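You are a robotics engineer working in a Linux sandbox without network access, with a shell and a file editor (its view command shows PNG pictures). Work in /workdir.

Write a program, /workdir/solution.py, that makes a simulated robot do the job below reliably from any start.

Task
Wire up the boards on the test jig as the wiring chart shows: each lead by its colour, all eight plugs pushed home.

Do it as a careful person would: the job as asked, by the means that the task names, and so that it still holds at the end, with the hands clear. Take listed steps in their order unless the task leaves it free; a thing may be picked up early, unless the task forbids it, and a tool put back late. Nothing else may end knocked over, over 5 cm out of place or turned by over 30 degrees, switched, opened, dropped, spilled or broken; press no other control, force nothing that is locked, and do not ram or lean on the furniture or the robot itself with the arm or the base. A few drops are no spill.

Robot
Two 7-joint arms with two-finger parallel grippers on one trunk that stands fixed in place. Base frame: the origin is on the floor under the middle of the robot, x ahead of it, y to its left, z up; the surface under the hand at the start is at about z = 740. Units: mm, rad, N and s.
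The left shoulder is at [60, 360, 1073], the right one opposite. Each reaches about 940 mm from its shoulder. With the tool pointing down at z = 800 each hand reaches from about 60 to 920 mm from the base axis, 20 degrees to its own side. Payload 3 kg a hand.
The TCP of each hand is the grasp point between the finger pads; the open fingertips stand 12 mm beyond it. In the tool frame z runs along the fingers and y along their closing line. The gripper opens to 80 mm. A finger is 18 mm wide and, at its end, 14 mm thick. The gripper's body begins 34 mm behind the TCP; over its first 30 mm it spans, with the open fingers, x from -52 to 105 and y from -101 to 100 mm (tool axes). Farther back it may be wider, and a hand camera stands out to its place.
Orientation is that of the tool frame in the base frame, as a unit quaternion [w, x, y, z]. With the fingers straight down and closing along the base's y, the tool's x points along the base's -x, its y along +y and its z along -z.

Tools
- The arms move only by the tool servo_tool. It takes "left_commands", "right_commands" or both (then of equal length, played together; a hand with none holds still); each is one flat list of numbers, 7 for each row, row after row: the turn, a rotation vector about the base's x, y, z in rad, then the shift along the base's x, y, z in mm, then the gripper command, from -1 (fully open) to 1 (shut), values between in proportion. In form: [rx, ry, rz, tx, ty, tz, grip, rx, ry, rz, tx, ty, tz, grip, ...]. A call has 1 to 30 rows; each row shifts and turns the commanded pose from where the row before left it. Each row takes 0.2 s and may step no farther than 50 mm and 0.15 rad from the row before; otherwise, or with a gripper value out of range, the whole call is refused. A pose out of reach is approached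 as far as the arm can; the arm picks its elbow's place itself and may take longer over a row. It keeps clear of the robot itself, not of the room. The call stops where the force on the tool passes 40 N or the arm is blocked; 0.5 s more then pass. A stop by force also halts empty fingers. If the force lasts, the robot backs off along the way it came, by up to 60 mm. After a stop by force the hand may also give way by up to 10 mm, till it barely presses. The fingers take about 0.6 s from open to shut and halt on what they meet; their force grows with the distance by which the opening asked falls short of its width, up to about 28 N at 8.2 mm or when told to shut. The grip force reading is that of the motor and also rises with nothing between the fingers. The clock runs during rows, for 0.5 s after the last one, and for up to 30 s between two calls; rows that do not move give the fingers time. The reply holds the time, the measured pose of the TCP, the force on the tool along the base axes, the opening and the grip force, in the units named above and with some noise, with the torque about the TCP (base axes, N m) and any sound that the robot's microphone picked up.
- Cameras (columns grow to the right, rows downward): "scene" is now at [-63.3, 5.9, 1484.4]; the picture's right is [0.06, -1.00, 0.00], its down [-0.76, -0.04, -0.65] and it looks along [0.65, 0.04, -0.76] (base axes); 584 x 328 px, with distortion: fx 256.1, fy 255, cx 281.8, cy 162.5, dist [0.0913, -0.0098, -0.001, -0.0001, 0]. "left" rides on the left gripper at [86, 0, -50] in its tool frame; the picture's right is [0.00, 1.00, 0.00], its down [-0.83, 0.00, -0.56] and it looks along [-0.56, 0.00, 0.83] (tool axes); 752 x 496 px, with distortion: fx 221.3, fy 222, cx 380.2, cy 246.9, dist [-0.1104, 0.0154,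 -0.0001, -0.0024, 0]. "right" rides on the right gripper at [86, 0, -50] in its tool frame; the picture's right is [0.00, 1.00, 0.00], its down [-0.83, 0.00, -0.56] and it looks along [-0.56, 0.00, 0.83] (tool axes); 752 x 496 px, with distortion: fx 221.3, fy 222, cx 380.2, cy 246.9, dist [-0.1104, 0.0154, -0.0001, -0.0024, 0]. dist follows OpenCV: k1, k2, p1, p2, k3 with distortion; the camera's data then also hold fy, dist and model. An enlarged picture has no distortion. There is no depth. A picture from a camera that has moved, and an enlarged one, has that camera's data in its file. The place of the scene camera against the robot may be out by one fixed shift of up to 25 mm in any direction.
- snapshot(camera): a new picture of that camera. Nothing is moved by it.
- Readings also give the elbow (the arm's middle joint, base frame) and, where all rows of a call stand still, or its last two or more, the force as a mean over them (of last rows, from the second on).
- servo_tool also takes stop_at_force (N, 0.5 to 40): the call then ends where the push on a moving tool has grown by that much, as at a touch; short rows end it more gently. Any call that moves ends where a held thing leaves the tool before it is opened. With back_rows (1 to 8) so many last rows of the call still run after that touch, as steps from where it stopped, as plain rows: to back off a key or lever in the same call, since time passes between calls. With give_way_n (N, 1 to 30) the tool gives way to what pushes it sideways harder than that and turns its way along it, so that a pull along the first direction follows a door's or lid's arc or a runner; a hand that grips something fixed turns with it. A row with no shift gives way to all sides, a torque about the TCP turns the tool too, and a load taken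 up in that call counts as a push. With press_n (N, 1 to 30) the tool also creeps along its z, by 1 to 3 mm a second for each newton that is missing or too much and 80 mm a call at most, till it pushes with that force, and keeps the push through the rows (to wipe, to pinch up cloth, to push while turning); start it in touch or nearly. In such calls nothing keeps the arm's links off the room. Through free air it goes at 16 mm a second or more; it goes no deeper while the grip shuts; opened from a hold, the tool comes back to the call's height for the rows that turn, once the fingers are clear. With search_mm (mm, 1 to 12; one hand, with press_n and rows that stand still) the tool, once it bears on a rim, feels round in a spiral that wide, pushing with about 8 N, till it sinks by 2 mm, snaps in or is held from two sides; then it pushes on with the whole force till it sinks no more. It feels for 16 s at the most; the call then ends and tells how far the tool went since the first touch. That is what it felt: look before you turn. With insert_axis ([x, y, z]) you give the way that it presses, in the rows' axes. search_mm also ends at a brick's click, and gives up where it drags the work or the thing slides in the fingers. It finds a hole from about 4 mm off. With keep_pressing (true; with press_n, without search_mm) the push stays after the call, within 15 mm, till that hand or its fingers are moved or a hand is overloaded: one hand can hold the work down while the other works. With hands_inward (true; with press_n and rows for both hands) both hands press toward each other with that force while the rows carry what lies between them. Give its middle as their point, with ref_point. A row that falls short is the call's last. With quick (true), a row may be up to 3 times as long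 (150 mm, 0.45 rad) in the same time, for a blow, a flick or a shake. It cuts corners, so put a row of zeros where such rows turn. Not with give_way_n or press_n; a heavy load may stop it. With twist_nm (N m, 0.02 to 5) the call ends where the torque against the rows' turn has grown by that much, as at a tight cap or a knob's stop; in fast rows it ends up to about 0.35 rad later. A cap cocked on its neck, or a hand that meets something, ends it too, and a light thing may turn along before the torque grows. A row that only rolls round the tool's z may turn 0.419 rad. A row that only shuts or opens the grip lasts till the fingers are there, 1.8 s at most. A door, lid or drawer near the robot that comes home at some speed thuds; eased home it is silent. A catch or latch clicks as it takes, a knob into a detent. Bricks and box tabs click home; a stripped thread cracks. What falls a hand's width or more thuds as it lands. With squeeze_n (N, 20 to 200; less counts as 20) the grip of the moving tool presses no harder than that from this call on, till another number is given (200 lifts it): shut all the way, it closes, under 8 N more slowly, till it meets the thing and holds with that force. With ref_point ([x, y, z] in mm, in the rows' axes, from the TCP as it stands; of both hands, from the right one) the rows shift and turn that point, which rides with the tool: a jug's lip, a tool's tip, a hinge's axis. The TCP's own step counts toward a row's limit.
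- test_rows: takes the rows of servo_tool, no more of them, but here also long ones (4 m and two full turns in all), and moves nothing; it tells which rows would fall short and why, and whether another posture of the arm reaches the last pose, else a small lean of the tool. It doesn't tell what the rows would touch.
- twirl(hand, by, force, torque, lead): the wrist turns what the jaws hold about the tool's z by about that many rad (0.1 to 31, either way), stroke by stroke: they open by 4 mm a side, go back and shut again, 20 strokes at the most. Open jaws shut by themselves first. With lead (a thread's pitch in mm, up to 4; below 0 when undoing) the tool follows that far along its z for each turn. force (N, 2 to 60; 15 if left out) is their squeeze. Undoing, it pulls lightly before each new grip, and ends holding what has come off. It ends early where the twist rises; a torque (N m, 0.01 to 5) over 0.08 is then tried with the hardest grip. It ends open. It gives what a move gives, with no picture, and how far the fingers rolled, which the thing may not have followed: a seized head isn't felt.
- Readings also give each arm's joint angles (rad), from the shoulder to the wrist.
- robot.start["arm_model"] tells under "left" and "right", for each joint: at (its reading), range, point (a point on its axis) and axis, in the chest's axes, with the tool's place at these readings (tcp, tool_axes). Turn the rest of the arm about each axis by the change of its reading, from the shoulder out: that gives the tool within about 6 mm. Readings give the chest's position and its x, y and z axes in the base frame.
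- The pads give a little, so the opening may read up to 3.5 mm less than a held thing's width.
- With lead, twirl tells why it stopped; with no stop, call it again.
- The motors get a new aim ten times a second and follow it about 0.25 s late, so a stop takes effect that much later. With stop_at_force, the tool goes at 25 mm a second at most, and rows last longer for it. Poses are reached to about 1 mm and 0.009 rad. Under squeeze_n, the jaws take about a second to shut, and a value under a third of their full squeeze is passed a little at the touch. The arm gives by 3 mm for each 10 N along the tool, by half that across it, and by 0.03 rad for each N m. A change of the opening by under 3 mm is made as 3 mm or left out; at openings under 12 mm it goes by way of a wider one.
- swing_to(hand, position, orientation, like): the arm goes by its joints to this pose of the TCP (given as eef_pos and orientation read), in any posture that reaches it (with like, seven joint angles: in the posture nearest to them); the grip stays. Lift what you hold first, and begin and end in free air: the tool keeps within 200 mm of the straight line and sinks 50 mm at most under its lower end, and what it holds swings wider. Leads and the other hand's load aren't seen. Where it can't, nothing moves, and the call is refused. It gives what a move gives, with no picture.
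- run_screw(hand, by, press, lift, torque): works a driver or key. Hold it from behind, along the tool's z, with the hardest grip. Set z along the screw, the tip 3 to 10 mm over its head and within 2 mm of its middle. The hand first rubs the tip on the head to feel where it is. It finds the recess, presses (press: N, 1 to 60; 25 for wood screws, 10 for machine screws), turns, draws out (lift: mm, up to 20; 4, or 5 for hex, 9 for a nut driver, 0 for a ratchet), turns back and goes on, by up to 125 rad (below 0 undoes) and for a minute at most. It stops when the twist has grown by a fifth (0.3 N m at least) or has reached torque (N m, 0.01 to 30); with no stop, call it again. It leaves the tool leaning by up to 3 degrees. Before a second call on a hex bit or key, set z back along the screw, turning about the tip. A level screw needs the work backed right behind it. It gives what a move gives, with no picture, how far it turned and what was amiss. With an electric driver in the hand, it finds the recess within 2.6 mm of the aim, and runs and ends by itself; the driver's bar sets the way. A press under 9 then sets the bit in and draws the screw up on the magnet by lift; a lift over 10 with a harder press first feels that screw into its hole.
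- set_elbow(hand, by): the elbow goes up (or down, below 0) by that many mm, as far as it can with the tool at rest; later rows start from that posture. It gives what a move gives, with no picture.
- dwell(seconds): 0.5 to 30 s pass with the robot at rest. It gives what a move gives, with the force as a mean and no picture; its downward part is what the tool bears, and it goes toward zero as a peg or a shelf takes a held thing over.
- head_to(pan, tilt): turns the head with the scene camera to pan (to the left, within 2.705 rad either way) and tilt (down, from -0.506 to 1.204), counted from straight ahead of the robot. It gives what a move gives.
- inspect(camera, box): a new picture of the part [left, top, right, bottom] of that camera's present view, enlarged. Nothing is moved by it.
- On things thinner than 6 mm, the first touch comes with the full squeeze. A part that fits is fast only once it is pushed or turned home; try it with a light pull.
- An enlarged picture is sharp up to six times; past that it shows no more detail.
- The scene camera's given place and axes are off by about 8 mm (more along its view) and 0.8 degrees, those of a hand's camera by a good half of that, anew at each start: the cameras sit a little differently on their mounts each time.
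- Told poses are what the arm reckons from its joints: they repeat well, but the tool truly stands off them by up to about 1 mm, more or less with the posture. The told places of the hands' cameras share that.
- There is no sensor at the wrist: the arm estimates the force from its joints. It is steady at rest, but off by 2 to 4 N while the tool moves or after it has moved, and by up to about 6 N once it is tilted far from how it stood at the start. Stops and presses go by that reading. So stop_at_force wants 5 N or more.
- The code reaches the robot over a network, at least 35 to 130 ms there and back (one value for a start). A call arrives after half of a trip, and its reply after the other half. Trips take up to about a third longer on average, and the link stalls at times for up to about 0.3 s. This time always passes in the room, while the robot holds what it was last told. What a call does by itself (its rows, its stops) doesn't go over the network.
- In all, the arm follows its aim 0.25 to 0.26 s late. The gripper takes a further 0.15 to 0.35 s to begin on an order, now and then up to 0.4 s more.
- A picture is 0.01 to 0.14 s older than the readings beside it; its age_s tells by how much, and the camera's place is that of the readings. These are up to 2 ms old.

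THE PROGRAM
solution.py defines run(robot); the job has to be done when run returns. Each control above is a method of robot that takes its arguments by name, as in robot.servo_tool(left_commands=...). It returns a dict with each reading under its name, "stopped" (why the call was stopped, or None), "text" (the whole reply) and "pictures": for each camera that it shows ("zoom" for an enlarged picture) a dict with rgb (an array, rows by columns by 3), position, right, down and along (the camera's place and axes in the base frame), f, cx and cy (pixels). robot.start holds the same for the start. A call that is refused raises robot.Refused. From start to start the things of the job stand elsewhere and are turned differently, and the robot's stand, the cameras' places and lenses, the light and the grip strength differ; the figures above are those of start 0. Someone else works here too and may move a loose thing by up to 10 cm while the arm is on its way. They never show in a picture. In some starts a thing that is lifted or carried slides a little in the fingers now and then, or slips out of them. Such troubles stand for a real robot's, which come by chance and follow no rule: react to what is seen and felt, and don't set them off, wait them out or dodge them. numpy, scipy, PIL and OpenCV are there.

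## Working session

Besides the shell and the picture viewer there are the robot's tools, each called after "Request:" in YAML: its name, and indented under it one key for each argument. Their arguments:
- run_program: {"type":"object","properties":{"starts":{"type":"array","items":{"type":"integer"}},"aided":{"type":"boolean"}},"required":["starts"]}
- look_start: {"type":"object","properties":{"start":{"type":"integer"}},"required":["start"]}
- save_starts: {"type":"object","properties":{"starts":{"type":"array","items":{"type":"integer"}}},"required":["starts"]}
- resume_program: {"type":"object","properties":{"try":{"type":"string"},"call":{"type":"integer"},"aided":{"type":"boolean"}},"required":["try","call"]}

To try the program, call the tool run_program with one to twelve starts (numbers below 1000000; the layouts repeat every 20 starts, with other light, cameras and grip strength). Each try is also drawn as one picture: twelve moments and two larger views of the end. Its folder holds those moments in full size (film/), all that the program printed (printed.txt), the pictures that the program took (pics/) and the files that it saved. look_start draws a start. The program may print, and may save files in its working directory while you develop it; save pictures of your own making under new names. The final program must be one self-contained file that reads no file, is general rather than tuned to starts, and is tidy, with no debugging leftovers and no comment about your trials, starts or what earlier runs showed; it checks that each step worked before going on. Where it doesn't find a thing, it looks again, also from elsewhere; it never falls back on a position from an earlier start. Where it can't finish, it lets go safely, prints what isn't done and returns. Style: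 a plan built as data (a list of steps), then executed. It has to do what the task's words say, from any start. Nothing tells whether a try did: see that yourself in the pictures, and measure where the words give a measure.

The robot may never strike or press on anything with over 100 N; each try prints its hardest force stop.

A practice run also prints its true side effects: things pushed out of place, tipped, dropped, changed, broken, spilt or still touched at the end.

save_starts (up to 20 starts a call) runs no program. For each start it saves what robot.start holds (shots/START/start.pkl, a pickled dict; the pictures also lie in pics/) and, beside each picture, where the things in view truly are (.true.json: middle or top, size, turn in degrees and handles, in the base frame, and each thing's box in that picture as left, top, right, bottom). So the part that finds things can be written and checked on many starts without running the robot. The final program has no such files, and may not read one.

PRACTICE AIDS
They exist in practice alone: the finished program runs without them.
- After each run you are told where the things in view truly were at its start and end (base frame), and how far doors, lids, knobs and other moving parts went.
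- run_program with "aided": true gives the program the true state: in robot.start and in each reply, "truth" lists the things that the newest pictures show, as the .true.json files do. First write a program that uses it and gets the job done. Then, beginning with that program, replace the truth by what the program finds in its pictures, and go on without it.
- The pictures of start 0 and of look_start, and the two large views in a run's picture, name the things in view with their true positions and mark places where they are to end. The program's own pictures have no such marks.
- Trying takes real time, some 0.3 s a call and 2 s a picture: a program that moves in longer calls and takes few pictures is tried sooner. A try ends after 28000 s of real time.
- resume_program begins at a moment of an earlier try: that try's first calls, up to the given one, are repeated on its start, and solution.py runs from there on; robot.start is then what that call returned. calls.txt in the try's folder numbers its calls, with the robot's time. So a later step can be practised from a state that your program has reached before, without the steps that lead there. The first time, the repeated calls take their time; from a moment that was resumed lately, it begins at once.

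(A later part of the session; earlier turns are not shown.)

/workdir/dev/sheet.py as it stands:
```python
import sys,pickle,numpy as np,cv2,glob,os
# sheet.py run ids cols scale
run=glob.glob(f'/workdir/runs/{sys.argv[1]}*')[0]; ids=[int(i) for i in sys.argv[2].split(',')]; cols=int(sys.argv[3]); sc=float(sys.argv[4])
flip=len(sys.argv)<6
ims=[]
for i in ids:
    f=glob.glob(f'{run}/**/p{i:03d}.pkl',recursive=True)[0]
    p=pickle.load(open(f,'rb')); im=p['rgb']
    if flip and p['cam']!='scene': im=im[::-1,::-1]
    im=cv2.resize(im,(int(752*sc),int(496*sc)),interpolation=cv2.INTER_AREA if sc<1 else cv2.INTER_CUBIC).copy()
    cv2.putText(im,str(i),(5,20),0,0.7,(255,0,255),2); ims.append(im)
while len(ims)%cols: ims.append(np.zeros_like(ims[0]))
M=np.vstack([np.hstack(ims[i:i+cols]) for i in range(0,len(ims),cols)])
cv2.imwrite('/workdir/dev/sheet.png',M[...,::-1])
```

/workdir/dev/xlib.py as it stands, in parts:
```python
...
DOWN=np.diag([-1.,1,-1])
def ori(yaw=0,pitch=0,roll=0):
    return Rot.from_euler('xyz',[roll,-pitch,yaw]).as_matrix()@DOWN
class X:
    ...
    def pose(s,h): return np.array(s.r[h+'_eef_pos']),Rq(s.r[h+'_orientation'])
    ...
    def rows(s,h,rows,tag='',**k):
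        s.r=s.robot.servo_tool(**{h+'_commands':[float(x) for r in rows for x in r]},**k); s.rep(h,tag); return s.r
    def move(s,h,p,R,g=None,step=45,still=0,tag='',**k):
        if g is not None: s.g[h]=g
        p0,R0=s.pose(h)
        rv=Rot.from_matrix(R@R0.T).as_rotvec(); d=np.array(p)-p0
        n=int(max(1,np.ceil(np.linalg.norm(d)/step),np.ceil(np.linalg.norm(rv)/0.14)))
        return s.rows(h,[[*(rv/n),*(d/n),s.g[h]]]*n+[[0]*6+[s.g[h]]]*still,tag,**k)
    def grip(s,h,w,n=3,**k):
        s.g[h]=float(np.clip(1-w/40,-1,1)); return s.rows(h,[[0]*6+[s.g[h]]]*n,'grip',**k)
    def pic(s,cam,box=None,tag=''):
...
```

View /workdir/dev/sheet.png

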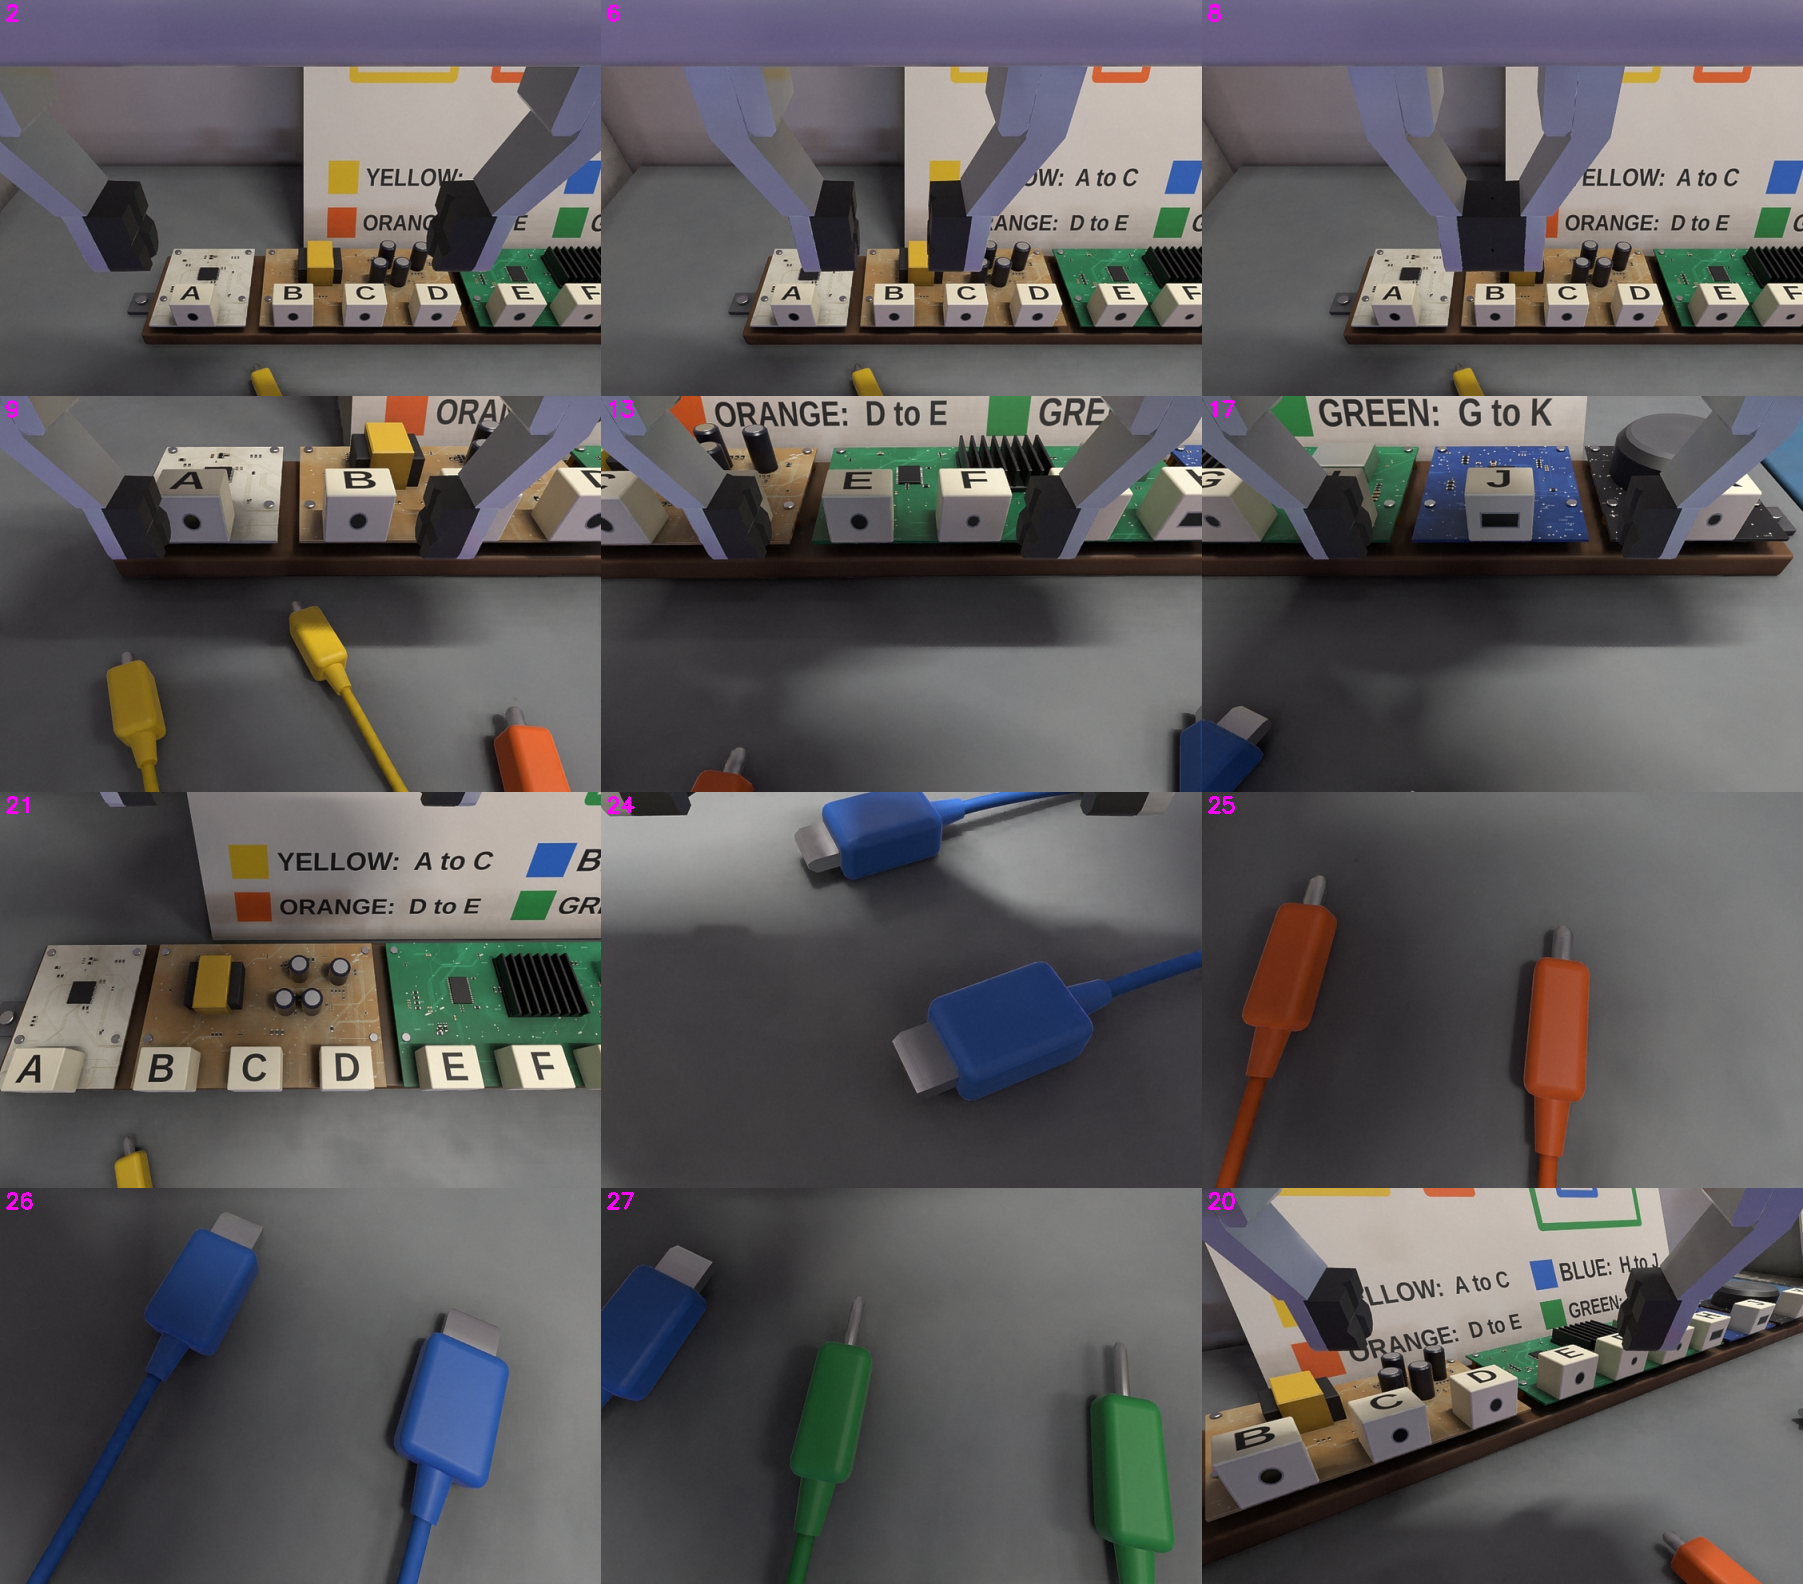

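```bash
cd /workdir; cat > dev/u.py <<'E'
import pickle,glob,numpy as np,cv2
from scipy.spatial.transform import Rotation as Rot
from scipy.optimize import least_squares
np.set_printoptions(precision=2, suppress=True, linewidth=160)
def load(run,i):
    return pickle.load(open(glob.glob(f'/workdir/runs/{run}*/p{i:03d}.pkl')[0],'rb'))
def Rq(q): return Rot.from_quat([q[1],q[2],q[3],q[0]]).as_matrix()
def campose(p,e=np.zeros(6)):
    R=np.array([p['right'],p['down'],p['along']]).T
    U,_,V=np.linalg.svd(R); R=U@V
    return np.array(p['position'])+R@e[:3], R@Rot.from_rotvec(e[3:]).as_matrix()
def proj(p,X,e=np.zeros(6)):
    c,R=campose(p,e); q=(np.atleast_2d(X)-c)@R; x=q[:,0]/q[:,2]; y=q[:,1]/q[:,2]
    if 'dist' in p:
        k1,k2,p1,p2,k3=p['dist']; r2=x*x+y*y; f=1+k1*r2+k2*r2*r2+k3*r2**3
        x,y=x*f+2*p1*x*y+p2*(r2+2*x*x),y*f+p1*(r2+2*y*y)+2*p2*x*y
    return np.c_[p['f']*x+p['cx'],p.get('fy',p['f'])*y+p['cy']]
def ray(p,uv,e=np.zeros(6)):
    c,R=campose(p,e); uv=np.atleast_2d(uv).astype(float)
    K=np.array([[p['f'],0,p['cx']],[0,p.get('fy',p['f']),p['cy']],[0,0,1]])
    n=cv2.undistortPointsIter(uv[:,None],K,np.array(p.get('dist',np.zeros(5))),None,None,(3,50,1e-8))[:,0]
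    return c,np.c_[n,np.ones(len(n))]@R.T
def onz(p,uv,z,e=np.zeros(6)):
    c,d=ray(p,uv,e); return c+d*((z-c[2])/d[:,2])[:,None]
E
cat > dev/ba1.py <<'E'
from u import *
def blobs(im):
    g=cv2.GaussianBlur(im.astype(np.float32).mean(2),(0,0),0.7)
    bg=cv2.morphologyEx(g,cv2.MORPH_CLOSE,np.ones((35,35),np.uint8))
    m=(g<0.4*bg).astype(np.uint8)
    n,l,st,c=cv2.connectedComponentsWithStats(m)
    out=[]
    for i in range(1,n):
        if st[i,4]<15 or st[i,4]>2500: continue
        ys,xs=np.nonzero(l==i); C=np.cov(np.c_[xs,ys].T); a=4*np.pi*np.sqrt(max(np.linalg.det(C),1e-9))
        if st[i,4]/a>0.93: out.append((c[i],st[i,4],C))
    return out
if __name__=='__main__':
    for i in list(range(9,22))+[2]:
        p=load('004',i); B=blobs(p['rgb'])
        print(i,[(onz(p,b[0],772)[0,:2].round().tolist(),int(b[1])) for b in B if 690<onz(p,b[0],772)[0,0]<760])
E
cd dev; python3 ba1.py
```

```text
9 [([698.0, 138.0], 185), ([701.0, 224.0], 54), ([703.0, 114.0], 214), ([703.0, 209.0], 264), ([702.0, 275.0], 266), ([742.0, 178.0], 484), ([760.0, 272.0], 26)]
10 [([695.0, 304.0], 107), ([711.0, 156.0], 294), ([711.0, 207.0], 294), ([711.0, 278.0], 295)]
11 [([703.0, 52.0], 166), ([703.0, 108.0], 264), ([703.0, 156.0], 269), ([741.0, 13.0], 695), ([757.0, -6.0], 251)]
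12 [([711.0, 107.0], 289), ([710.0, 157.0], 290), ([710.0, 208.0], 294), ([711.0, 48.0], 286), ([750.0, 198.0], 392), ([745.0, 258.0], 510)]
13 [([701.0, 150.0], 164), ([702.0, 49.0], 268), ([702.0, -85.0], 366), ([702.0, 3.0], 122), ([726.0, -20.0], 86), ([740.0, 28.0], 624)]
14 [([710.0, 107.0], 294), ([711.0, 49.0], 288), ([711.0, -48.0], 136), ([711.0, 0.0], 135), ([746.0, 27.0], 441)]
15 [([703.0, -163.0], 665), ([703.0, -94.0], 709), ([702.0, 44.0], 257), ([702.0, -48.0], 131), ([729.0, -116.0], 1099), ([748.0, -90.0], 25), ([748.0, 13.0], 53)]
16 [([709.0, 48.0], 184), ([711.0, -95.0], 766), ([710.0, -47.0], 130), ([710.0, 2.0], 132), ([711.0, -170.0], 752), ([732.0, -20.0], 180), ([744.0, 74.0], 18)]
17 [([700.0, -213.0], 18), ([702.0, -167.0], 723), ([703.0, -253.0], 123), ([701.0, -52.0], 119), ([740.0, -91.0], 40), ([750.0, -28.0], 122), ([747.0, -169.0], 23)]
18 [([711.0, -168.0], 759), ([710.0, -94.0], 736), ([711.0, -259.0], 131), ([758.0, -21.0], 24)]
19 [([705.0, 54.0], 404), ([704.0, 111.0], 227), ([751.0, 41.0], 36), ([704.0, 161.0], 153), ([704.0, 210.0], 101), ([704.0, 279.0], 62), ([755.0, 221.0], 93), ([744.0, 258.0], 220)]
20 [([699.0, 221.0], 97), ([707.0, 201.0], 382), ([742.0, 222.0], 125), ([710.0, 168.0], 23), ([708.0, 152.0], 234), ([748.0, 169.0], 504), ([708.0, 102.0], 152), ([709.0, 45.0], 92), ([709.0, -3.0], 30), ([710.0, -100.0], 91), ([710.0, -174.0], 50)]
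21 [([750.0, 127.0], 40), ([757.0, 33.0], 25)]
2 [([692.0, 165.0], 2018), ([692.0, 270.0], 845), ([709.0, 128.0], 131), ([733.0, 235.0], 1192), ([706.0, 52.0], 69), ([705.0, 109.0], 71), ([705.0, 158.0], 72), ([705.0, 207.0], 74), ([705.0, 276.0], 74), ([706.0, 5.0], 31), ([708.0, 314.0], 71), ([749.0, 175.0], 194), ([751.0, 272.0], 371)]
```

```bash
cd /workdir/dev; cat > ba2.py <<'E'
from ba1 import *
Y=np.array([277,208,157,107,48,1,-48,-94,-168,-257.])
obs=[]
for i in list(range(9,21))+[2]:
    p=load('004',i)
    for b in blobs(p['rgb']):
        X=onz(p,b[0],768)[0]
        k=np.argmin(abs(Y-X[1]))
        if abs(Y[k]-X[1])<7 and 705<X[0]<725 and b[1]>28: obs.append((i,p,k,b[0],b[1],b[2]))
def res(v):
    e=v[:6]; H=v[6:].reshape(-1,3)
    return np.concatenate([proj(p,H[k],e)[0]-uv for i,p,k,uv,a,C in obs]+[e[:3]/4*.3,e[3:]/.008*.3])
v=np.r_[np.zeros(6),np.c_[np.full(10,715),Y,np.full(10,768)].ravel()]
s=least_squares(res,v,loss='soft_l1',f_scale=1)
print(s.x[:3],np.degrees(s.x[3:6])); H=s.x[6:].reshape(-1,3); print(H); print(np.diff(H[:,1]))
r=res(s.x)[:-6].reshape(-1,2)
for i in sorted(set(o[0] for o in obs)): print(i,[('ABCDEFGHJK'[o[2]],r[j].round(1).tolist()) for j,o in enumerate(obs) if o[0]==i])
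for o in obs:
    if o[0] in (10,14,18):
        p=o[1]; d=(H[o[2]]-p['position'])@p['along']; print('ABCDEFGHJK'[o[2]],4*np.sqrt(np.diag(o[5]))*d/p['f'])
E
python3 ba2.py
```

```text
[-3.2  -5.8  -7.55] [ 0.06 -0.07  0.23]
[[ 700.17  274.02  770.88]
 [ 700.12  203.88  770.88]
 [ 700.48  153.7   770.49]
 [ 700.28  103.63  770.6 ]
 [ 699.59   45.58  771.06]
 [ 699.71   -2.42  770.88]
 [ 699.21  -50.32  771.16]
 [ 700.69  -98.04  770.29]
 [ 699.06 -171.    771.36]
 [ 654.19 -231.21  798.55]]
[-70.14 -50.19 -50.07 -58.05 -47.99 -47.9  -47.72 -72.97 -60.21]
2 [('E', [-0.2, -0.2]), ('D', [0.2, 0.0]), ('C', [0.3, 0.1]), ('B', [0.4, -0.0]), ('A', [0.4, -0.1]), ('F', [0.3, -0.2])]
9 [('D', [-0.1, 0.7]), ('B', [0.2, -0.0]), ('A', [-0.3, 0.1])]
10 [('C', [0.6, -0.3]), ('B', [-0.1, -0.0]), ('A', [0.0, -0.1])]
11 [('E', [2.8, -0.6]), ('D', [0.1, -0.5]), ('C', [-0.7, -0.6])]
12 [('D', [0.0, 0.1]), ('C', [-0.7, -0.1]), ('B', [0.0, 0.1]), ('E', [-0.7, 0.4])]
13 [('C', [1.0, 2.0]), ('E', [-1.2, 0.4]), ('H', [-7.8, 1.0]), ('F', [-1.1, 0.4])]
14 [('D', [-0.0, -0.2]), ('E', [0.7, 0.1]), ('G', [-0.3, 0.2]), ('F', [0.4, -0.0])]
15 [('J', [0.0, -0.1]), ('H', [1.6, -0.5]), ('E', [-0.0, -0.2]), ('G', [0.3, -0.4])]
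16 [('H', [1.7, -0.2]), ('G', [0.5, 0.1]), ('F', [0.1, -0.2])]
17 [('J', [-0.9, -0.0]), ('K', [-0.0, -0.0]), ('G', [-0.5, 0.2])]
18 [('J', [0.8, 0.1]), ('H', [-1.1, -0.4])]
19 [('E', [-0.1, 0.2]), ('D', [-0.0, -0.1])]
20 [('B', [-0.2, 0.1]), ('C', [-0.3, -0.2])]
C [6.3 5.4]
B [6.1  5.37]
A [6.2  5.37]
D [6.37 5.28]
E [6.03 5.22]
G [4.26 3.6 ]
F [4.24 3.52]
J [16.19  5.43]
H [16.48  5.37]
```

```bash
cd /workdir/dev; cat > ba2.py <<'E'
from ba1 import *
Y=np.array([274,204,154,104,46,-2,-50,-98,-171,-261.])
e=np.array([-3.2,-5.8,-7.5,0,0,0]); H=np.c_[np.full(10,700.),Y,np.full(10,771.)]
P={i:load('004',i) for i in list(range(9,21))+[2]}; B={i:blobs(p['rgb']) for i,p in P.items()}
for it in range(3):
    obs=[]
    for i,p in P.items():
        uv=proj(p,H,e)
        for b in B[i]:
            d=np.linalg.norm(uv-b[0],axis=1); k=np.argmin(d)
            if d[k]<(8,4,2.5)[it] and b[1]>20: obs.append((i,p,k,b[0],b[1],b[2]))
    def un(v):
        return np.c_[v[6]+v[8]*v[9:]*1e-3,v[9:],np.full(10,v[7])]
    def res(v):
        e=v[:6]; H=un(v)
        return np.concatenate([proj(p,H[k],e)[0]-uv for i,p,k,uv,a,C in obs]+[e[:3]/4*.3,e[3:]/.008*.3])
    v=np.r_[e,700,771,0,Y]
    s=least_squares(res,v,loss='soft_l1',f_scale=1); e=s.x[:6]; H=un(s.x)
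print(s.x[:3],np.degrees(s.x[3:6])); print(H); print(np.diff(H[:,1]))
print(np.sqrt(np.diag(np.linalg.inv(s.jac.T@s.jac)))[:9])
r=res(s.x)[:-6].reshape(-1,2)
for i in sorted(set(o[0] for o in obs)): print(i,[('ABCDEFGHJK'[o[2]],r[j].round(1).tolist()) for j,o in enumerate(obs) if o[0]==i])
import json
# plugs
for i,uvs in ((25,[]),):
    pass
E
python3 ba2.py
```

```text
[-3.27 -5.2  -7.64] [ 0.11 -0.03  0.25]
[[ 700.41  274.02  771.28]
 [ 700.3   203.87  771.28]
 [ 700.23  153.8   771.28]
 [ 700.15  103.72  771.28]
 [ 700.06   45.61  771.28]
 [ 699.99   -2.33  771.28]
 [ 699.92  -50.33  771.28]
 [ 699.85  -98.32  771.28]
 [ 699.74 -171.18  771.28]
 [ 699.6  -260.85  771.28]]
[-70.15 -50.07 -50.08 -58.11 -47.94 -48.01 -47.99 -72.85 -89.68]
[0.42 0.56 0.3  0.   0.   0.   0.19 0.52 0.7 ]
2 [('E', [-0.2, 0.2]), ('D', [-0.1, 0.3]), ('C', [0.1, 0.2]), ('B', [0.2, 0.1]), ('A', [0.3, 0.1]), ('F', [-0.0, 0.3])]
9 [('D', [-1.6, 1.3]), ('B', [0.0, 0.1]), ('A', [-0.1, 0.2])]
10 [('C', [-0.0, 0.2]), ('B', [-0.2, -0.1]), ('A', [-0.2, -0.1])]
11 [('D', [0.1, -0.2]), ('C', [0.0, -0.2])]
12 [('D', [0.1, 0.4]), ('C', [-0.1, 0.2]), ('B', [-0.3, -0.1]), ('E', [0.0, 0.4])]
13 [('E', [-1.1, 0.4]), ('F', [-0.9, 0.6])]
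14 [('D', [0.7, -0.0]), ('E', [0.6, -0.1]), ('G', [0.7, 0.2]), ('F', [0.8, 0.1])]
15 [('J', [0.3, -0.4]), ('H', [0.1, -0.5]), ('E', [-0.4, -0.4]), ('G', [0.1, -0.3])]
16 [('E', [2.8, 0.5]), ('H', [0.1, -0.1]), ('G', [0.1, -0.1]), ('F', [0.0, -0.2]), ('J', [0.3, 0.1])]
17 [('J', [-1.5, -0.5]), ('K', [-0.8, -0.4]), ('G', [-1.6, 0.1])]
18 [('J', [0.2, -0.6]), ('H', [-0.2, -0.4]), ('K', [0.7, -0.1])]
19 [('E', [-0.4, 0.2]), ('D', [0.0, 0.2]), ('C', [0.1, 0.1]), ('B', [0.3, -0.1]), ('A', [0.5, 0.0])]
20 [('B', [0.0, -0.2]), ('C', [-0.0, -0.1]), ('D', [0.1, -0.1]), ('E', [-0.0, -0.2]), ('F', [0.0, 0.0]), ('H', [0.1, -0.2]), ('J', [0.3, -0.3])]
```

```bash
cd /workdir; cat > dev/e2.py <<'E'
HY=dict(zip('ABCDEFGHJK',[274,203.9,153.8,103.7,45.6,-2.3,-50.3,-98.3,-171.2,-260.9]))
def plugs(x,h,col):
    p=x.pic(h,None,'look')
    out=[t for t in p['truth'] if t['name']==col+' plug']
    for t in p['truth']:
        if 'plug' in t['name']: print('    ',t['name'],t['centre'],t['size'],t['yaw'],t['tilt'])
    return out
def do(x,h,t,sock,dy=0,dz=0):
    c=np.array(t['centre']); yaw=np.radians((t['yaw']+180)%180-90)
    R=ori(yaw)
    x.move(h,[c[0],c[1],800],R,g=0,still=2)
    x.move(h,[c[0],c[1],754],R,still=2)
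    x.pic(h,[280,200,480,332],'pre')
    x.grip(h,0,4)
    zg=x.pose(h)[0][2]
    x.pic(h,[280,200,480,332],'held')
    z=771.3+zg-747+dz
    x.move(h,[c[0],c[1],z+5],R,step=20)
    x.move(h,[700-45,HY[sock]+dy,z],DOWN,step=25,still=2)
    x.move(h,[700-30,HY[sock]+dy,z],DOWN,step=25,still=2)
    x.pic(h,[280,220,480,352],'ready')
    for i in range(14):
        r=x.rows(h,[[0,0,0,1.5,0,0,1]]+[[0]*6+[1]]*2,'push')
        if abs(r[h+'_force'][0])>25: break
    x.pic(h,[280,220,480,352],'in')
    x.grip(h,30)
    x.move(h,x.pose(h)[0]+[-20,0,80],DOWN,still=1)
    x.pic(h,[280,160,480,292],'after')
def run(robot):
    x=X(robot); h='left'
    x.move('right',[550,-450,1000],DOWN)
    x.move(h,[600,200,900],DOWN)
    P=plugs(x,h,'yellow')
    do(x,h,max(P,key=lambda t:t['centre'][1]),'A')
    x.move(h,[600,200,900],DOWN)
    P=plugs(x,h,'yellow')
    do(x,h,min(P,key=lambda t:t['centre'][2]),'C',dy=1.5)
    x.move(h,[600,200,900],DOWN)
    P=plugs(x,h,'yellow')
E
cat dev/xlib.py dev/e2.py > solution.py
```

```text
(no output)
```

Request:
run_program:
  starts: [0]
  aided: true

```text
start 0: the program ran to its end; ended at 65 s after 61 calls; force stops 0; side effects: none; picture: runs/005_start0/film.png
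truly, at the start (base frame, mm): yellow lead middle [549.0, 216.0, 743.0]; yellow plug middle [626.0, 288.0, 747.0], turned -67.0 degrees; yellow plug middle [654.0, 221.0, 747.0], turned -67.0 degrees; orange lead middle [494.0, 133.0, 743.0]; orange plug middle [599.0, 154.0, 747.0], turned -95.0 degrees; orange plug middle [584.0, 85.0, 747.0], turned -98.0 degrees; blue lead middle [494.0, -67.0, 743.0]; blue plug middle [599.0, -75.0, 747.0], turned -115.0 degrees; blue plug middle [569.0, -141.0, 747.0], turned -115.0 degrees; green lead middle [447.0, -214.0, 743.0]; green plug middle [552.0, -196.0, 747.0], turned -100.0 degrees; green plug middle [540.0, -267.0, 747.0], turned -100.0 degrees; cloth middle [599.0, -576.0, 760.0], its own corners [[507.0, -542.0, 753.0], [544.0, -590.0, 741.0], [655.0, -671.0, 743.0], [600.0, -502.0, 741.0]], 23% lying open; wiring chart middle [895.0, -14.0, 873.0], turned -90.0 degrees
truly, at the end (base frame, mm): yellow lead middle [589.0, 214.0, 757.0]; yellow plug middle [685.0, 274.0, 772.0], turned -90.0 degrees; yellow plug middle [685.0, 154.0, 772.0], turned -90.0 degrees; orange lead middle [494.0, 133.0, 743.0]; orange plug middle [599.0, 154.0, 747.0], turned -95.0 degrees; orange plug middle [584.0, 85.0, 747.0], turned -98.0 degrees; blue lead middle [494.0, -67.0, 743.0]; blue plug middle [599.0, -75.0, 747.0], turned -115.0 degrees; blue plug middle [569.0, -141.0, 747.0], turned -115.0 degrees; green lead middle [447.0, -214.0, 743.0]; green plug middle [552.0, -196.0, 747.0], turned -100.0 degrees; green plug middle [540.0, -267.0, 747.0], turned -100.0 degrees; cloth middle [599.0, -576.0, 760.0], its own corners [[507.0, -542.0, 753.0], [544.0, -590.0, 741.0], [655.0, -671.0, 743.0], [600.0, -502.0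, 741.0]], 23% lying open; wiring chart middle [895.0, -14.0, 873.0], turned -90.0 degrees
2 left [674.8, 155.3, 779.4] [-0.006, 0.008, 0.004] F [-0.7, 0.0, 1.5] M [-0.08, 0.02, -0.09] open 13.2 27.6 None []
push 47.4 left [675.6, 153.7, 779.7] [-0.006, 0.006, -0.0] F [-3.1, -4.0, 1.9] M [0.11, 0.11, 0.02] open 13.2 28.0 None []
push 48.5 left [676.4, 153.6, 779.6] [-0.006, 0.006, 0.002] F [-3.0, -3.1, 1.8] M [0.14, 0.1, 0.07] open 13.2 28.1 None []
push 49.8 left [677.5, 153.5, 779.8] [-0.006, 0.008, 0.002] F [-4.4, -2.8, 2.2] M [0.03, 0.06, 0.04] open 13.2 27.9 None []
push 50.9 left [677.7, 153.5, 779.7] [-0.004, 0.006, -0.002] F [-6.7, -2.2, 2.8] M [0.1, 0.15, 0.02] open 13.2 27.6 None []
push 52.1 left [679.5, 153.6, 779.5] [-0.004, 0.006, -0.002] F [-8.5, -2.8, 3.7] M [0.14, 0.05, 0.01] open 13.2 27.9 None []
push 53.3 left [679.8, 153.6, 779.7] [-0.004, 0.006, -0.002] F [-11.8, -2.2, 4.1] M [0.15, -0.01, -0.01] open 13.2 27.7 None []
push 54.5 left [680.2, 153.6, 779.7] [-0.004, 0.006, -0.002] F [-13.6, -2.0, 4.7] M [0.16, -0.01, -0.01] open 13.2 28.2 None []
push 55.7 left [684.5, 153.7, 779.5] [-0.004, 0.006, -0.004] F [-8.1, -2.5, 3.4] M [0.03, -0.05, 0.02] open 13.2 27.6 None ['heard: snap']
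push 56.9 left [684.7, 153.7, 779.6] [-0.004, 0.006, -0.002] F [-10.7, -2.0, 4.3] M [0.05, -0.09, 0.08] open 13.2 27.8 None []
push 58.1 left [684.8, 153.7, 779.6] [-0.004, 0.008, -0.0] F [-17.6, -1.2, 6.3] M [0.06, -0.11, 0.12] open 13.2 28.2 None []
push 59.3 left [684.8, 153.6, 779.6] [-0.002, 0.008, -0.002] F [-20.8, -0.8, 7.2] M [0.06, -0.11, 0.13] open 13.2 28.4 None []
pic 11 left [280, 220, 480, 352] in
grip 61.9 left [684.7, 153.6, 779.6] [-0.004, 0.008, -0.002] F [-0.4, -1.1, 0.7] M [0.06, -0.09, 0.08] open 30.2 0.0 None []
 63.1 left [671.3, 154.8, 859.4] [-0.002, 0.0, 0.0] F [1.7, -0.8, 0.6] M [0.13, 0.32, -0.01] open 30.2 0.0 None []
pic 12 left [280, 160, 480, 292] after
 64.4 left [599.8, 200.8, 900.3] [0.006, -0.006, -0.0] F [2.0, -1.6, 1.0] M [0.3, 0.24, -0.06] open 30.2 0.0 None []
pic 13 left None look
     yellow plug [685.0, 274.0, 772.0] [14.0, 14.0, 50.0] -90.0 90
     yellow plug [685.0, 154.0, 772.0] [14.0, 14.0, 50.0] -90.0 90
     orange plug [599.0, 154.0, 747.0] [14.0, 14.0, 50.0] -95.0 90
     orange plug [584.0, 85.0, 747.0] [14.0, 14.0, 50.0] -98.0 90
     blue plug [599.0, -75.0, 747.0] [21.0, 14.0, 49.0] -115.0 90
     blue plug [569.0, -141.0, 747.0] [21.0, 14.0, 49.0] -115.0 90
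     green plug [552.0, -196.0, 747.0] [14.0, 14.0, 54.0] -100.0 90
     green plug [540.0, -267.0, 747.0] [14.0, 14.0, 54.0] -100.0 90
```

```bash
cd /workdir; grep -v "^pic\|orange\|blue\|green" runs/005_start0/printed.txt | head -48 | cut -c1-170;  python3 dev/sheet.py 005 2,3,4,5,6,7,10,11,13 3 0.7
```

```text
 1.4 right [549.7, -450.9, 999.9] [0.004, -0.002, 0.002] F [0.3, 1.5, 1.2] M [-0.09, 0.09, -0.06] open 79.9 0.1 None []
 3.0 left [600.0, 199.2, 900.8] [-0.0, -0.002, 0.002] F [1.7, 1.0, 1.3] M [-0.02, 0.28, 0.03] open 79.9 0.1 None []
     yellow plug [626.0, 288.0, 747.0] [14.0, 14.0, 50.0] -67.0 90
     yellow plug [654.0, 221.0, 747.0] [14.0, 14.0, 50.0] -67.0 90
 4.9 left [625.5, 289.0, 798.6] [-0.002, 0.0, 0.397] F [-0.3, 0.1, 1.8] M [-0.08, 0.02, 0.09] open 40.0 0.0 None []
 6.1 left [625.8, 287.4, 754.3] [0.001, 0.004, 0.405] F [1.5, 0.1, 1.9] M [0.12, 0.25, 0.14] open 40.0 0.1 None []
grip 8.2 left [625.8, 287.4, 754.4] [0.001, 0.004, 0.405] F [1.5, 0.1, 2.1] M [0.12, 0.26, 0.14] open 13.2 28.0 None []
 9.3 left [626.8, 287.7, 784.0] [0.001, 0.004, 0.405] F [0.1, -0.6, -0.6] M [-0.01, -0.04, 0.04] open 13.2 27.7 None []
 10.9 left [654.4, 274.1, 778.2] [0.004, -0.008, -0.002] F [-0.5, -0.3, 1.1] M [-0.01, 0.07, -0.03] open 13.2 28.0 None []
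 12.1 left [669.9, 273.7, 778.9] [-0.006, 0.006, -0.002] F [-0.3, -3.0, 1.5] M [0.2, -0.02, 0.02] open 13.2 28.2 None []
push 13.4 left [672.1, 273.7, 778.8] [-0.006, 0.006, -0.002] F [-0.2, -2.9, 1.9] M [0.31, 0.05, 0.03] open 13.2 28.0 None []
push 14.6 left [673.2, 273.9, 779.0] [-0.006, 0.006, -0.002] F [-0.2, -3.2, 1.6] M [0.28, 0.05, -0.03] open 13.2 28.5 None []
push 15.8 left [674.9, 273.7, 778.9] [-0.006, 0.006, -0.002] F [-0.1, -2.8, 0.5] M [0.28, 0.02, 0.09] open 13.2 28.2 None []
push 17.0 left [675.9, 273.7, 779.0] [-0.006, 0.006, -0.002] F [-1.2, -2.7, 1.4] M [0.25, 0.02, -0.02] open 13.2 27.7 None []
push 18.2 left [677.3, 273.7, 779.1] [-0.006, 0.006, -0.002] F [-2.6, -2.0, 2.2] M [0.21, 0.23, -0.11] open 13.2 27.7 None []
push 19.4 left [677.8, 273.6, 779.1] [-0.006, 0.008, -0.002] F [-3.8, -1.8, 2.3] M [0.17, 0.03, 0.01] open 13.2 27.8 None []
push 20.6 left [679.2, 273.7, 779.2] [-0.006, 0.008, -0.002] F [-6.3, -1.6, 2.8] M [0.14, 0.13, -0.04] open 13.2 27.7 None []
push 21.8 left [679.7, 273.7, 779.3] [-0.006, 0.01, -0.002] F [-8.1, -1.5, 3.8] M [0.05, 0.15, -0.05] open 13.2 27.9 None []
push 22.9 left [680.0, 273.7, 779.1] [-0.006, 0.01, -0.002] F [-10.9, -1.2, 4.7] M [0.05, 0.06, 0.01] open 13.2 27.7 None []
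push 24.1 left [681.1, 273.6, 779.1] [-0.004, 0.01, -0.002] F [-15.1, -0.9, 6.1] M [0.06, 0.11, 0.07] open 13.2 28.1 None []
push 25.3 left [684.5, 273.7, 779.2] [-0.006, 0.006, -0.002] F [-8.2, -1.3, 3.5] M [-0.01, -0.02, 0.11] open 13.2 27.9 None ['heard: snap']
push 26.5 left [684.9, 273.6, 779.3] [-0.004, 0.008, -0.002] F [-12.2, -1.0, 5.0] M [-0.04, 0.06, 0.1] open 13.2 28.0 None []
push 27.7 left [685.0, 273.6, 779.3] [-0.004, 0.01, -0.002] F [-16.8, -0.9, 6.3] M [-0.03, 0.08, 0.11] open 13.2 28.0 None []
push 28.9 left [685.0, 273.6, 779.3] [-0.004, 0.012, -0.002] F [-19.9, -0.7, 7.2] M [-0.03, 0.1, 0.11] open 13.2 27.8 None []
grip 31.0 left [684.9, 273.6, 779.4] [-0.004, 0.012, -0.002] F [-0.5, -1.1, 1.1] M [-0.03, 0.01, 0.07] open 30.2 0.0 None []
 32.2 left [671.2, 273.8, 858.9] [-0.002, -0.01, -0.002] F [1.8, -0.6, 1.2] M [0.19, 0.29, 0.07] open 30.2 0.0 None []
 33.5 left [600.4, 200.5, 899.5] [0.006, -0.006, 0.002] F [2.6, 0.2, 0.4] M [-0.02, 0.31, 0.02] open 30.2 0.1 None []
     yellow plug [685.0, 274.0, 772.0] [14.0, 14.0, 50.0] -90.0 90
     yellow plug [655.0, 222.0, 747.0] [14.0, 14.0, 50.0] -74.0 90
 35.2 left [655.1, 221.9, 799.9] [-0.001, 0.004, 0.279] F [-0.7, -1.7, 3.3] M [0.17, 0.0, 0.09] open 40.2 0.2 None []
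 36.6 left [655.0, 221.4, 754.8] [-0.001, 0.004, 0.279] F [1.2, 0.2, 2.3] M [-0.01, 0.13, 0.01] open 40.2 0.0 None []
grip 38.6 left [654.9, 221.5, 754.8] [-0.001, 0.004, 0.279] F [1.2, 0.3, 2.4] M [-0.02, 0.13, 0.01] open 13.2 27.7 None []
 39.7 left [654.6, 222.4, 783.9] [-0.003, -0.004, 0.277] F [1.7, 1.0, -0.5] M [-0.07, 0.25, 0.1] open 13.2 28.3 None []
 41.3 left [654.6, 155.1, 778.6] [0.004, -0.002, 0.004] F [0.8, 1.0, -1.1] M [-0.03, 0.25, 0.04] open 13.2 28.0 None []
 42.5 left [670.4, 155.2, 779.5] [-0.006, 0.008, 0.004] F [-0.1, -0.3, 2.0] M [0.04, 0.02, 0.0] open 13.2 28.3 None []
push 43.8 left [672.1, 155.1, 779.5] [-0.006, 0.008, 0.004] F [-0.6, 0.0, 1.8] M [0.07, -0.03, 0.12] open 13.2 27.9 None []
push 45.0 left [673.4, 155.2, 779.4] [-0.006, 0.008, 0.004] F [-0.7, -0.1, 1.2] M [0.06, -0.05, 0.0] open 13.2 28.8 None []
push 46.2 left [674.8, 155.3, 779.4] [-0.006, 0.008, 0.004] F [-0.7, 0.0, 1.5] M [-0.08, 0.02, -0.09] open 13.2 27.6 None []
push 47.4 left [675.6, 153.7, 779.7] [-0.006, 0.006, -0.0] F [-3.1, -4.0, 1.9] M [0.11, 0.11, 0.02] open 13.2 28.0 None []
push 48.5 left [676.4, 153.6, 779.6] [-0.006, 0.006, 0.002] F [-3.0, -3.1, 1.8] M [0.14, 0.1, 0.07] open 13.2 28.1 None []
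push 49.8 left [677.5, 153.5, 779.8] [-0.006, 0.008, 0.002] F [-4.4, -2.8, 2.2] M [0.03, 0.06, 0.04] open 13.2 27.9 None []
push 50.9 left [677.7, 153.5, 779.7] [-0.004, 0.006, -0.002] F [-6.7, -2.2, 2.8] M [0.1, 0.15, 0.02] open 13.2 27.6 None []
push 52.1 left [679.5, 153.6, 779.5] [-0.004, 0.006, -0.002] F [-8.5, -2.8, 3.7] M [0.14, 0.05, 0.01] open 13.2 27.9 None []
push 53.3 left [679.8, 153.6, 779.7] [-0.004, 0.006, -0.002] F [-11.8, -2.2, 4.1] M [0.15, -0.01, -0.01] open 13.2 27.7 None []
push 54.5 left [680.2, 153.6, 779.7] [-0.004, 0.006, -0.002] F [-13.6, -2.0, 4.7] M [0.16, -0.01, -0.01] open 13.2 28.2 None []
push 55.7 left [684.5, 153.7, 779.5] [-0.004, 0.006, -0.004] F [-8.1, -2.5, 3.4] M [0.03, -0.05, 0.02] open 13.2 27.6 None ['heard: snap']
push 56.9 left [684.7, 153.7, 779.6] [-0.004, 0.006, -0.002] F [-10.7, -2.0, 4.3] M [0.05, -0.09, 0.08] open 13.2 27.8 None []
push 58.1 left [684.8, 153.7, 779.6] [-0.004, 0.008, -0.0] F [-17.6, -1.2, 6.3] M [0.06, -0.11, 0.12] open 13.2 28.2 None []
```

View /workdir/dev/sheet.png

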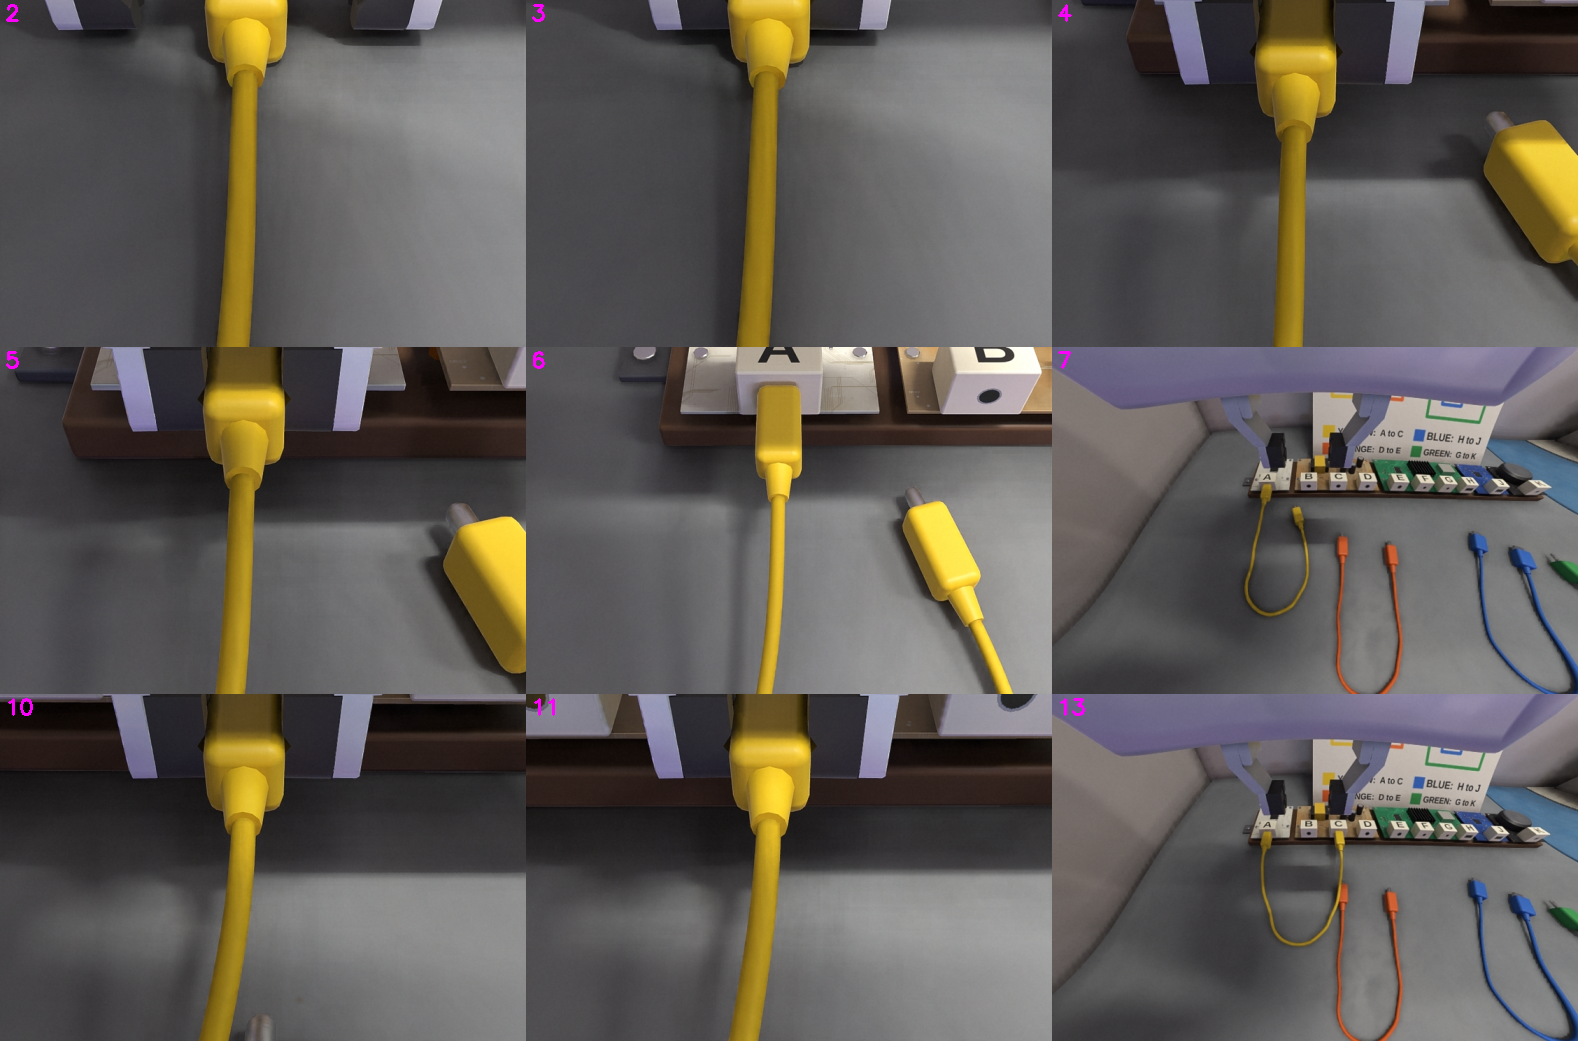

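```bash
cd /workdir; cat > dev/e3.py <<'E'
HY=dict(zip('ABCDEFGHJK',[274,203.9,153.8,103.7,45.6,-2.3,-50.3,-98.3,-171.2,-260.9]))
def plugs(x,h,col):
    p=x.pic(h,None,'look')
    out=[t for t in p['truth'] if t['name']==col+' plug']
    for t in p['truth']:
        if 'plug' in t['name']: print('    ',t['name'],t['centre'],t['size'],t['yaw'],t['tilt'])
    return out
def do(x,h,t,sock,offs):
    c=np.array(t['centre']); yaw=np.radians((t['yaw']+180)%180-90)
    R=ori(yaw); half=t['size'][2]/2
    x.move(h,[c[0],c[1],830],R,g=0,still=2)
    x.pic(h,[300,150,460,256],'oblique')
    x.move(h,np.array([c[0],c[1],830])-R[:,0]*86,R,still=2)
    x.pic(h,[300,50,460,156],'top')
    x.move(h,[c[0],c[1],800],R,still=2)
    x.move(h,[c[0],c[1],754],R,still=2)
    x.grip(h,0,4)
    zg=x.pose(h)[0][2]
    x.pic(h,[280,265,480,397],'held')
    z=771.8+zg-747
    x.move(h,[c[0],c[1],z+5],R,step=20)
    x.move(h,[700-48,HY[sock],z],DOWN,step=25,still=2)
    x.pic(h,[280,265,480,397],'ready')
    for dy,dz in offs:
        x.move(h,[700-half-6,HY[sock]+dy,z+dz],DOWN,step=25,still=2,tag='pre')
        p0=x.pose(h)[0]
        x.rows(h,[[0,0,0,1,0,0,1]]*11,'push',stop_at_force=8)
        p1=x.pose(h)[0]
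        print('RES',sock,(dy,dz),'start',p0-[700-half,HY[sock],z],'end',p1-[700-half,HY[sock],z],x.r[h+'_force'],x.r['stopped'])
        x.rows(h,[[0,0,0,-5,0,0,1]]*2,'back')
    x.move(h,[700-half-6,HY[sock],z],DOWN,step=25,still=2,tag='pre')
    x.rows(h,[[0,0,0,1.5,0,0,1]]*22,'PUSH',stop_at_force=30)
    x.pic(h,[280,265,480,397],'in')
    x.rows(h,[[0,0,0,-1,0,0,1]]*6,'PULL',stop_at_force=8)
    x.grip(h,t['size'][0]+12)
    x.move(h,x.pose(h)[0]+[0,0,60],DOWN,still=1)
    x.move(h,x.pose(h)[0]+[70,0,0],DOWN,still=1)
    x.pic(h,[280,60,480,192],'after')
O=[(0,0),(1.5,0),(2.5,0),(3.5,0),(-1.5,0),(-2.5,0),(0,1.5),(0,2.5),(0,-1.5),(0,-2.5)]
def run(robot):
    x=X(robot); h='right'
    x.move('left',[550,450,1000],DOWN)
    for col,sock,pick,offs in (('blue','H',max,O),('blue','J',min,[]),('green','K',min,O),('green','G',max,[])):
        x.move(h,[560,-150,900],DOWN)
        P=[t for t in plugs(x,h,col) if t['centre'][2]<760]
        do(x,h,pick(P,key=lambda t:t['centre'][1]),sock,offs)
    x.move(h,[550,-450,1000],DOWN); h='left'
    for col,sock,pick,offs in (('orange','E',min,O),('orange','D',max,[])):
        x.move(h,[560,150,900],DOWN)
        P=[t for t in plugs(x,h,col) if t['centre'][2]<760]
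        do(x,h,pick(P,key=lambda t:t['centre'][1]),sock,offs)
    x.move(h,[560,100,900],DOWN); plugs(x,h,col)
E
cat dev/xlib.py dev/e3.py > solution.py
```

```text
(no output)
```

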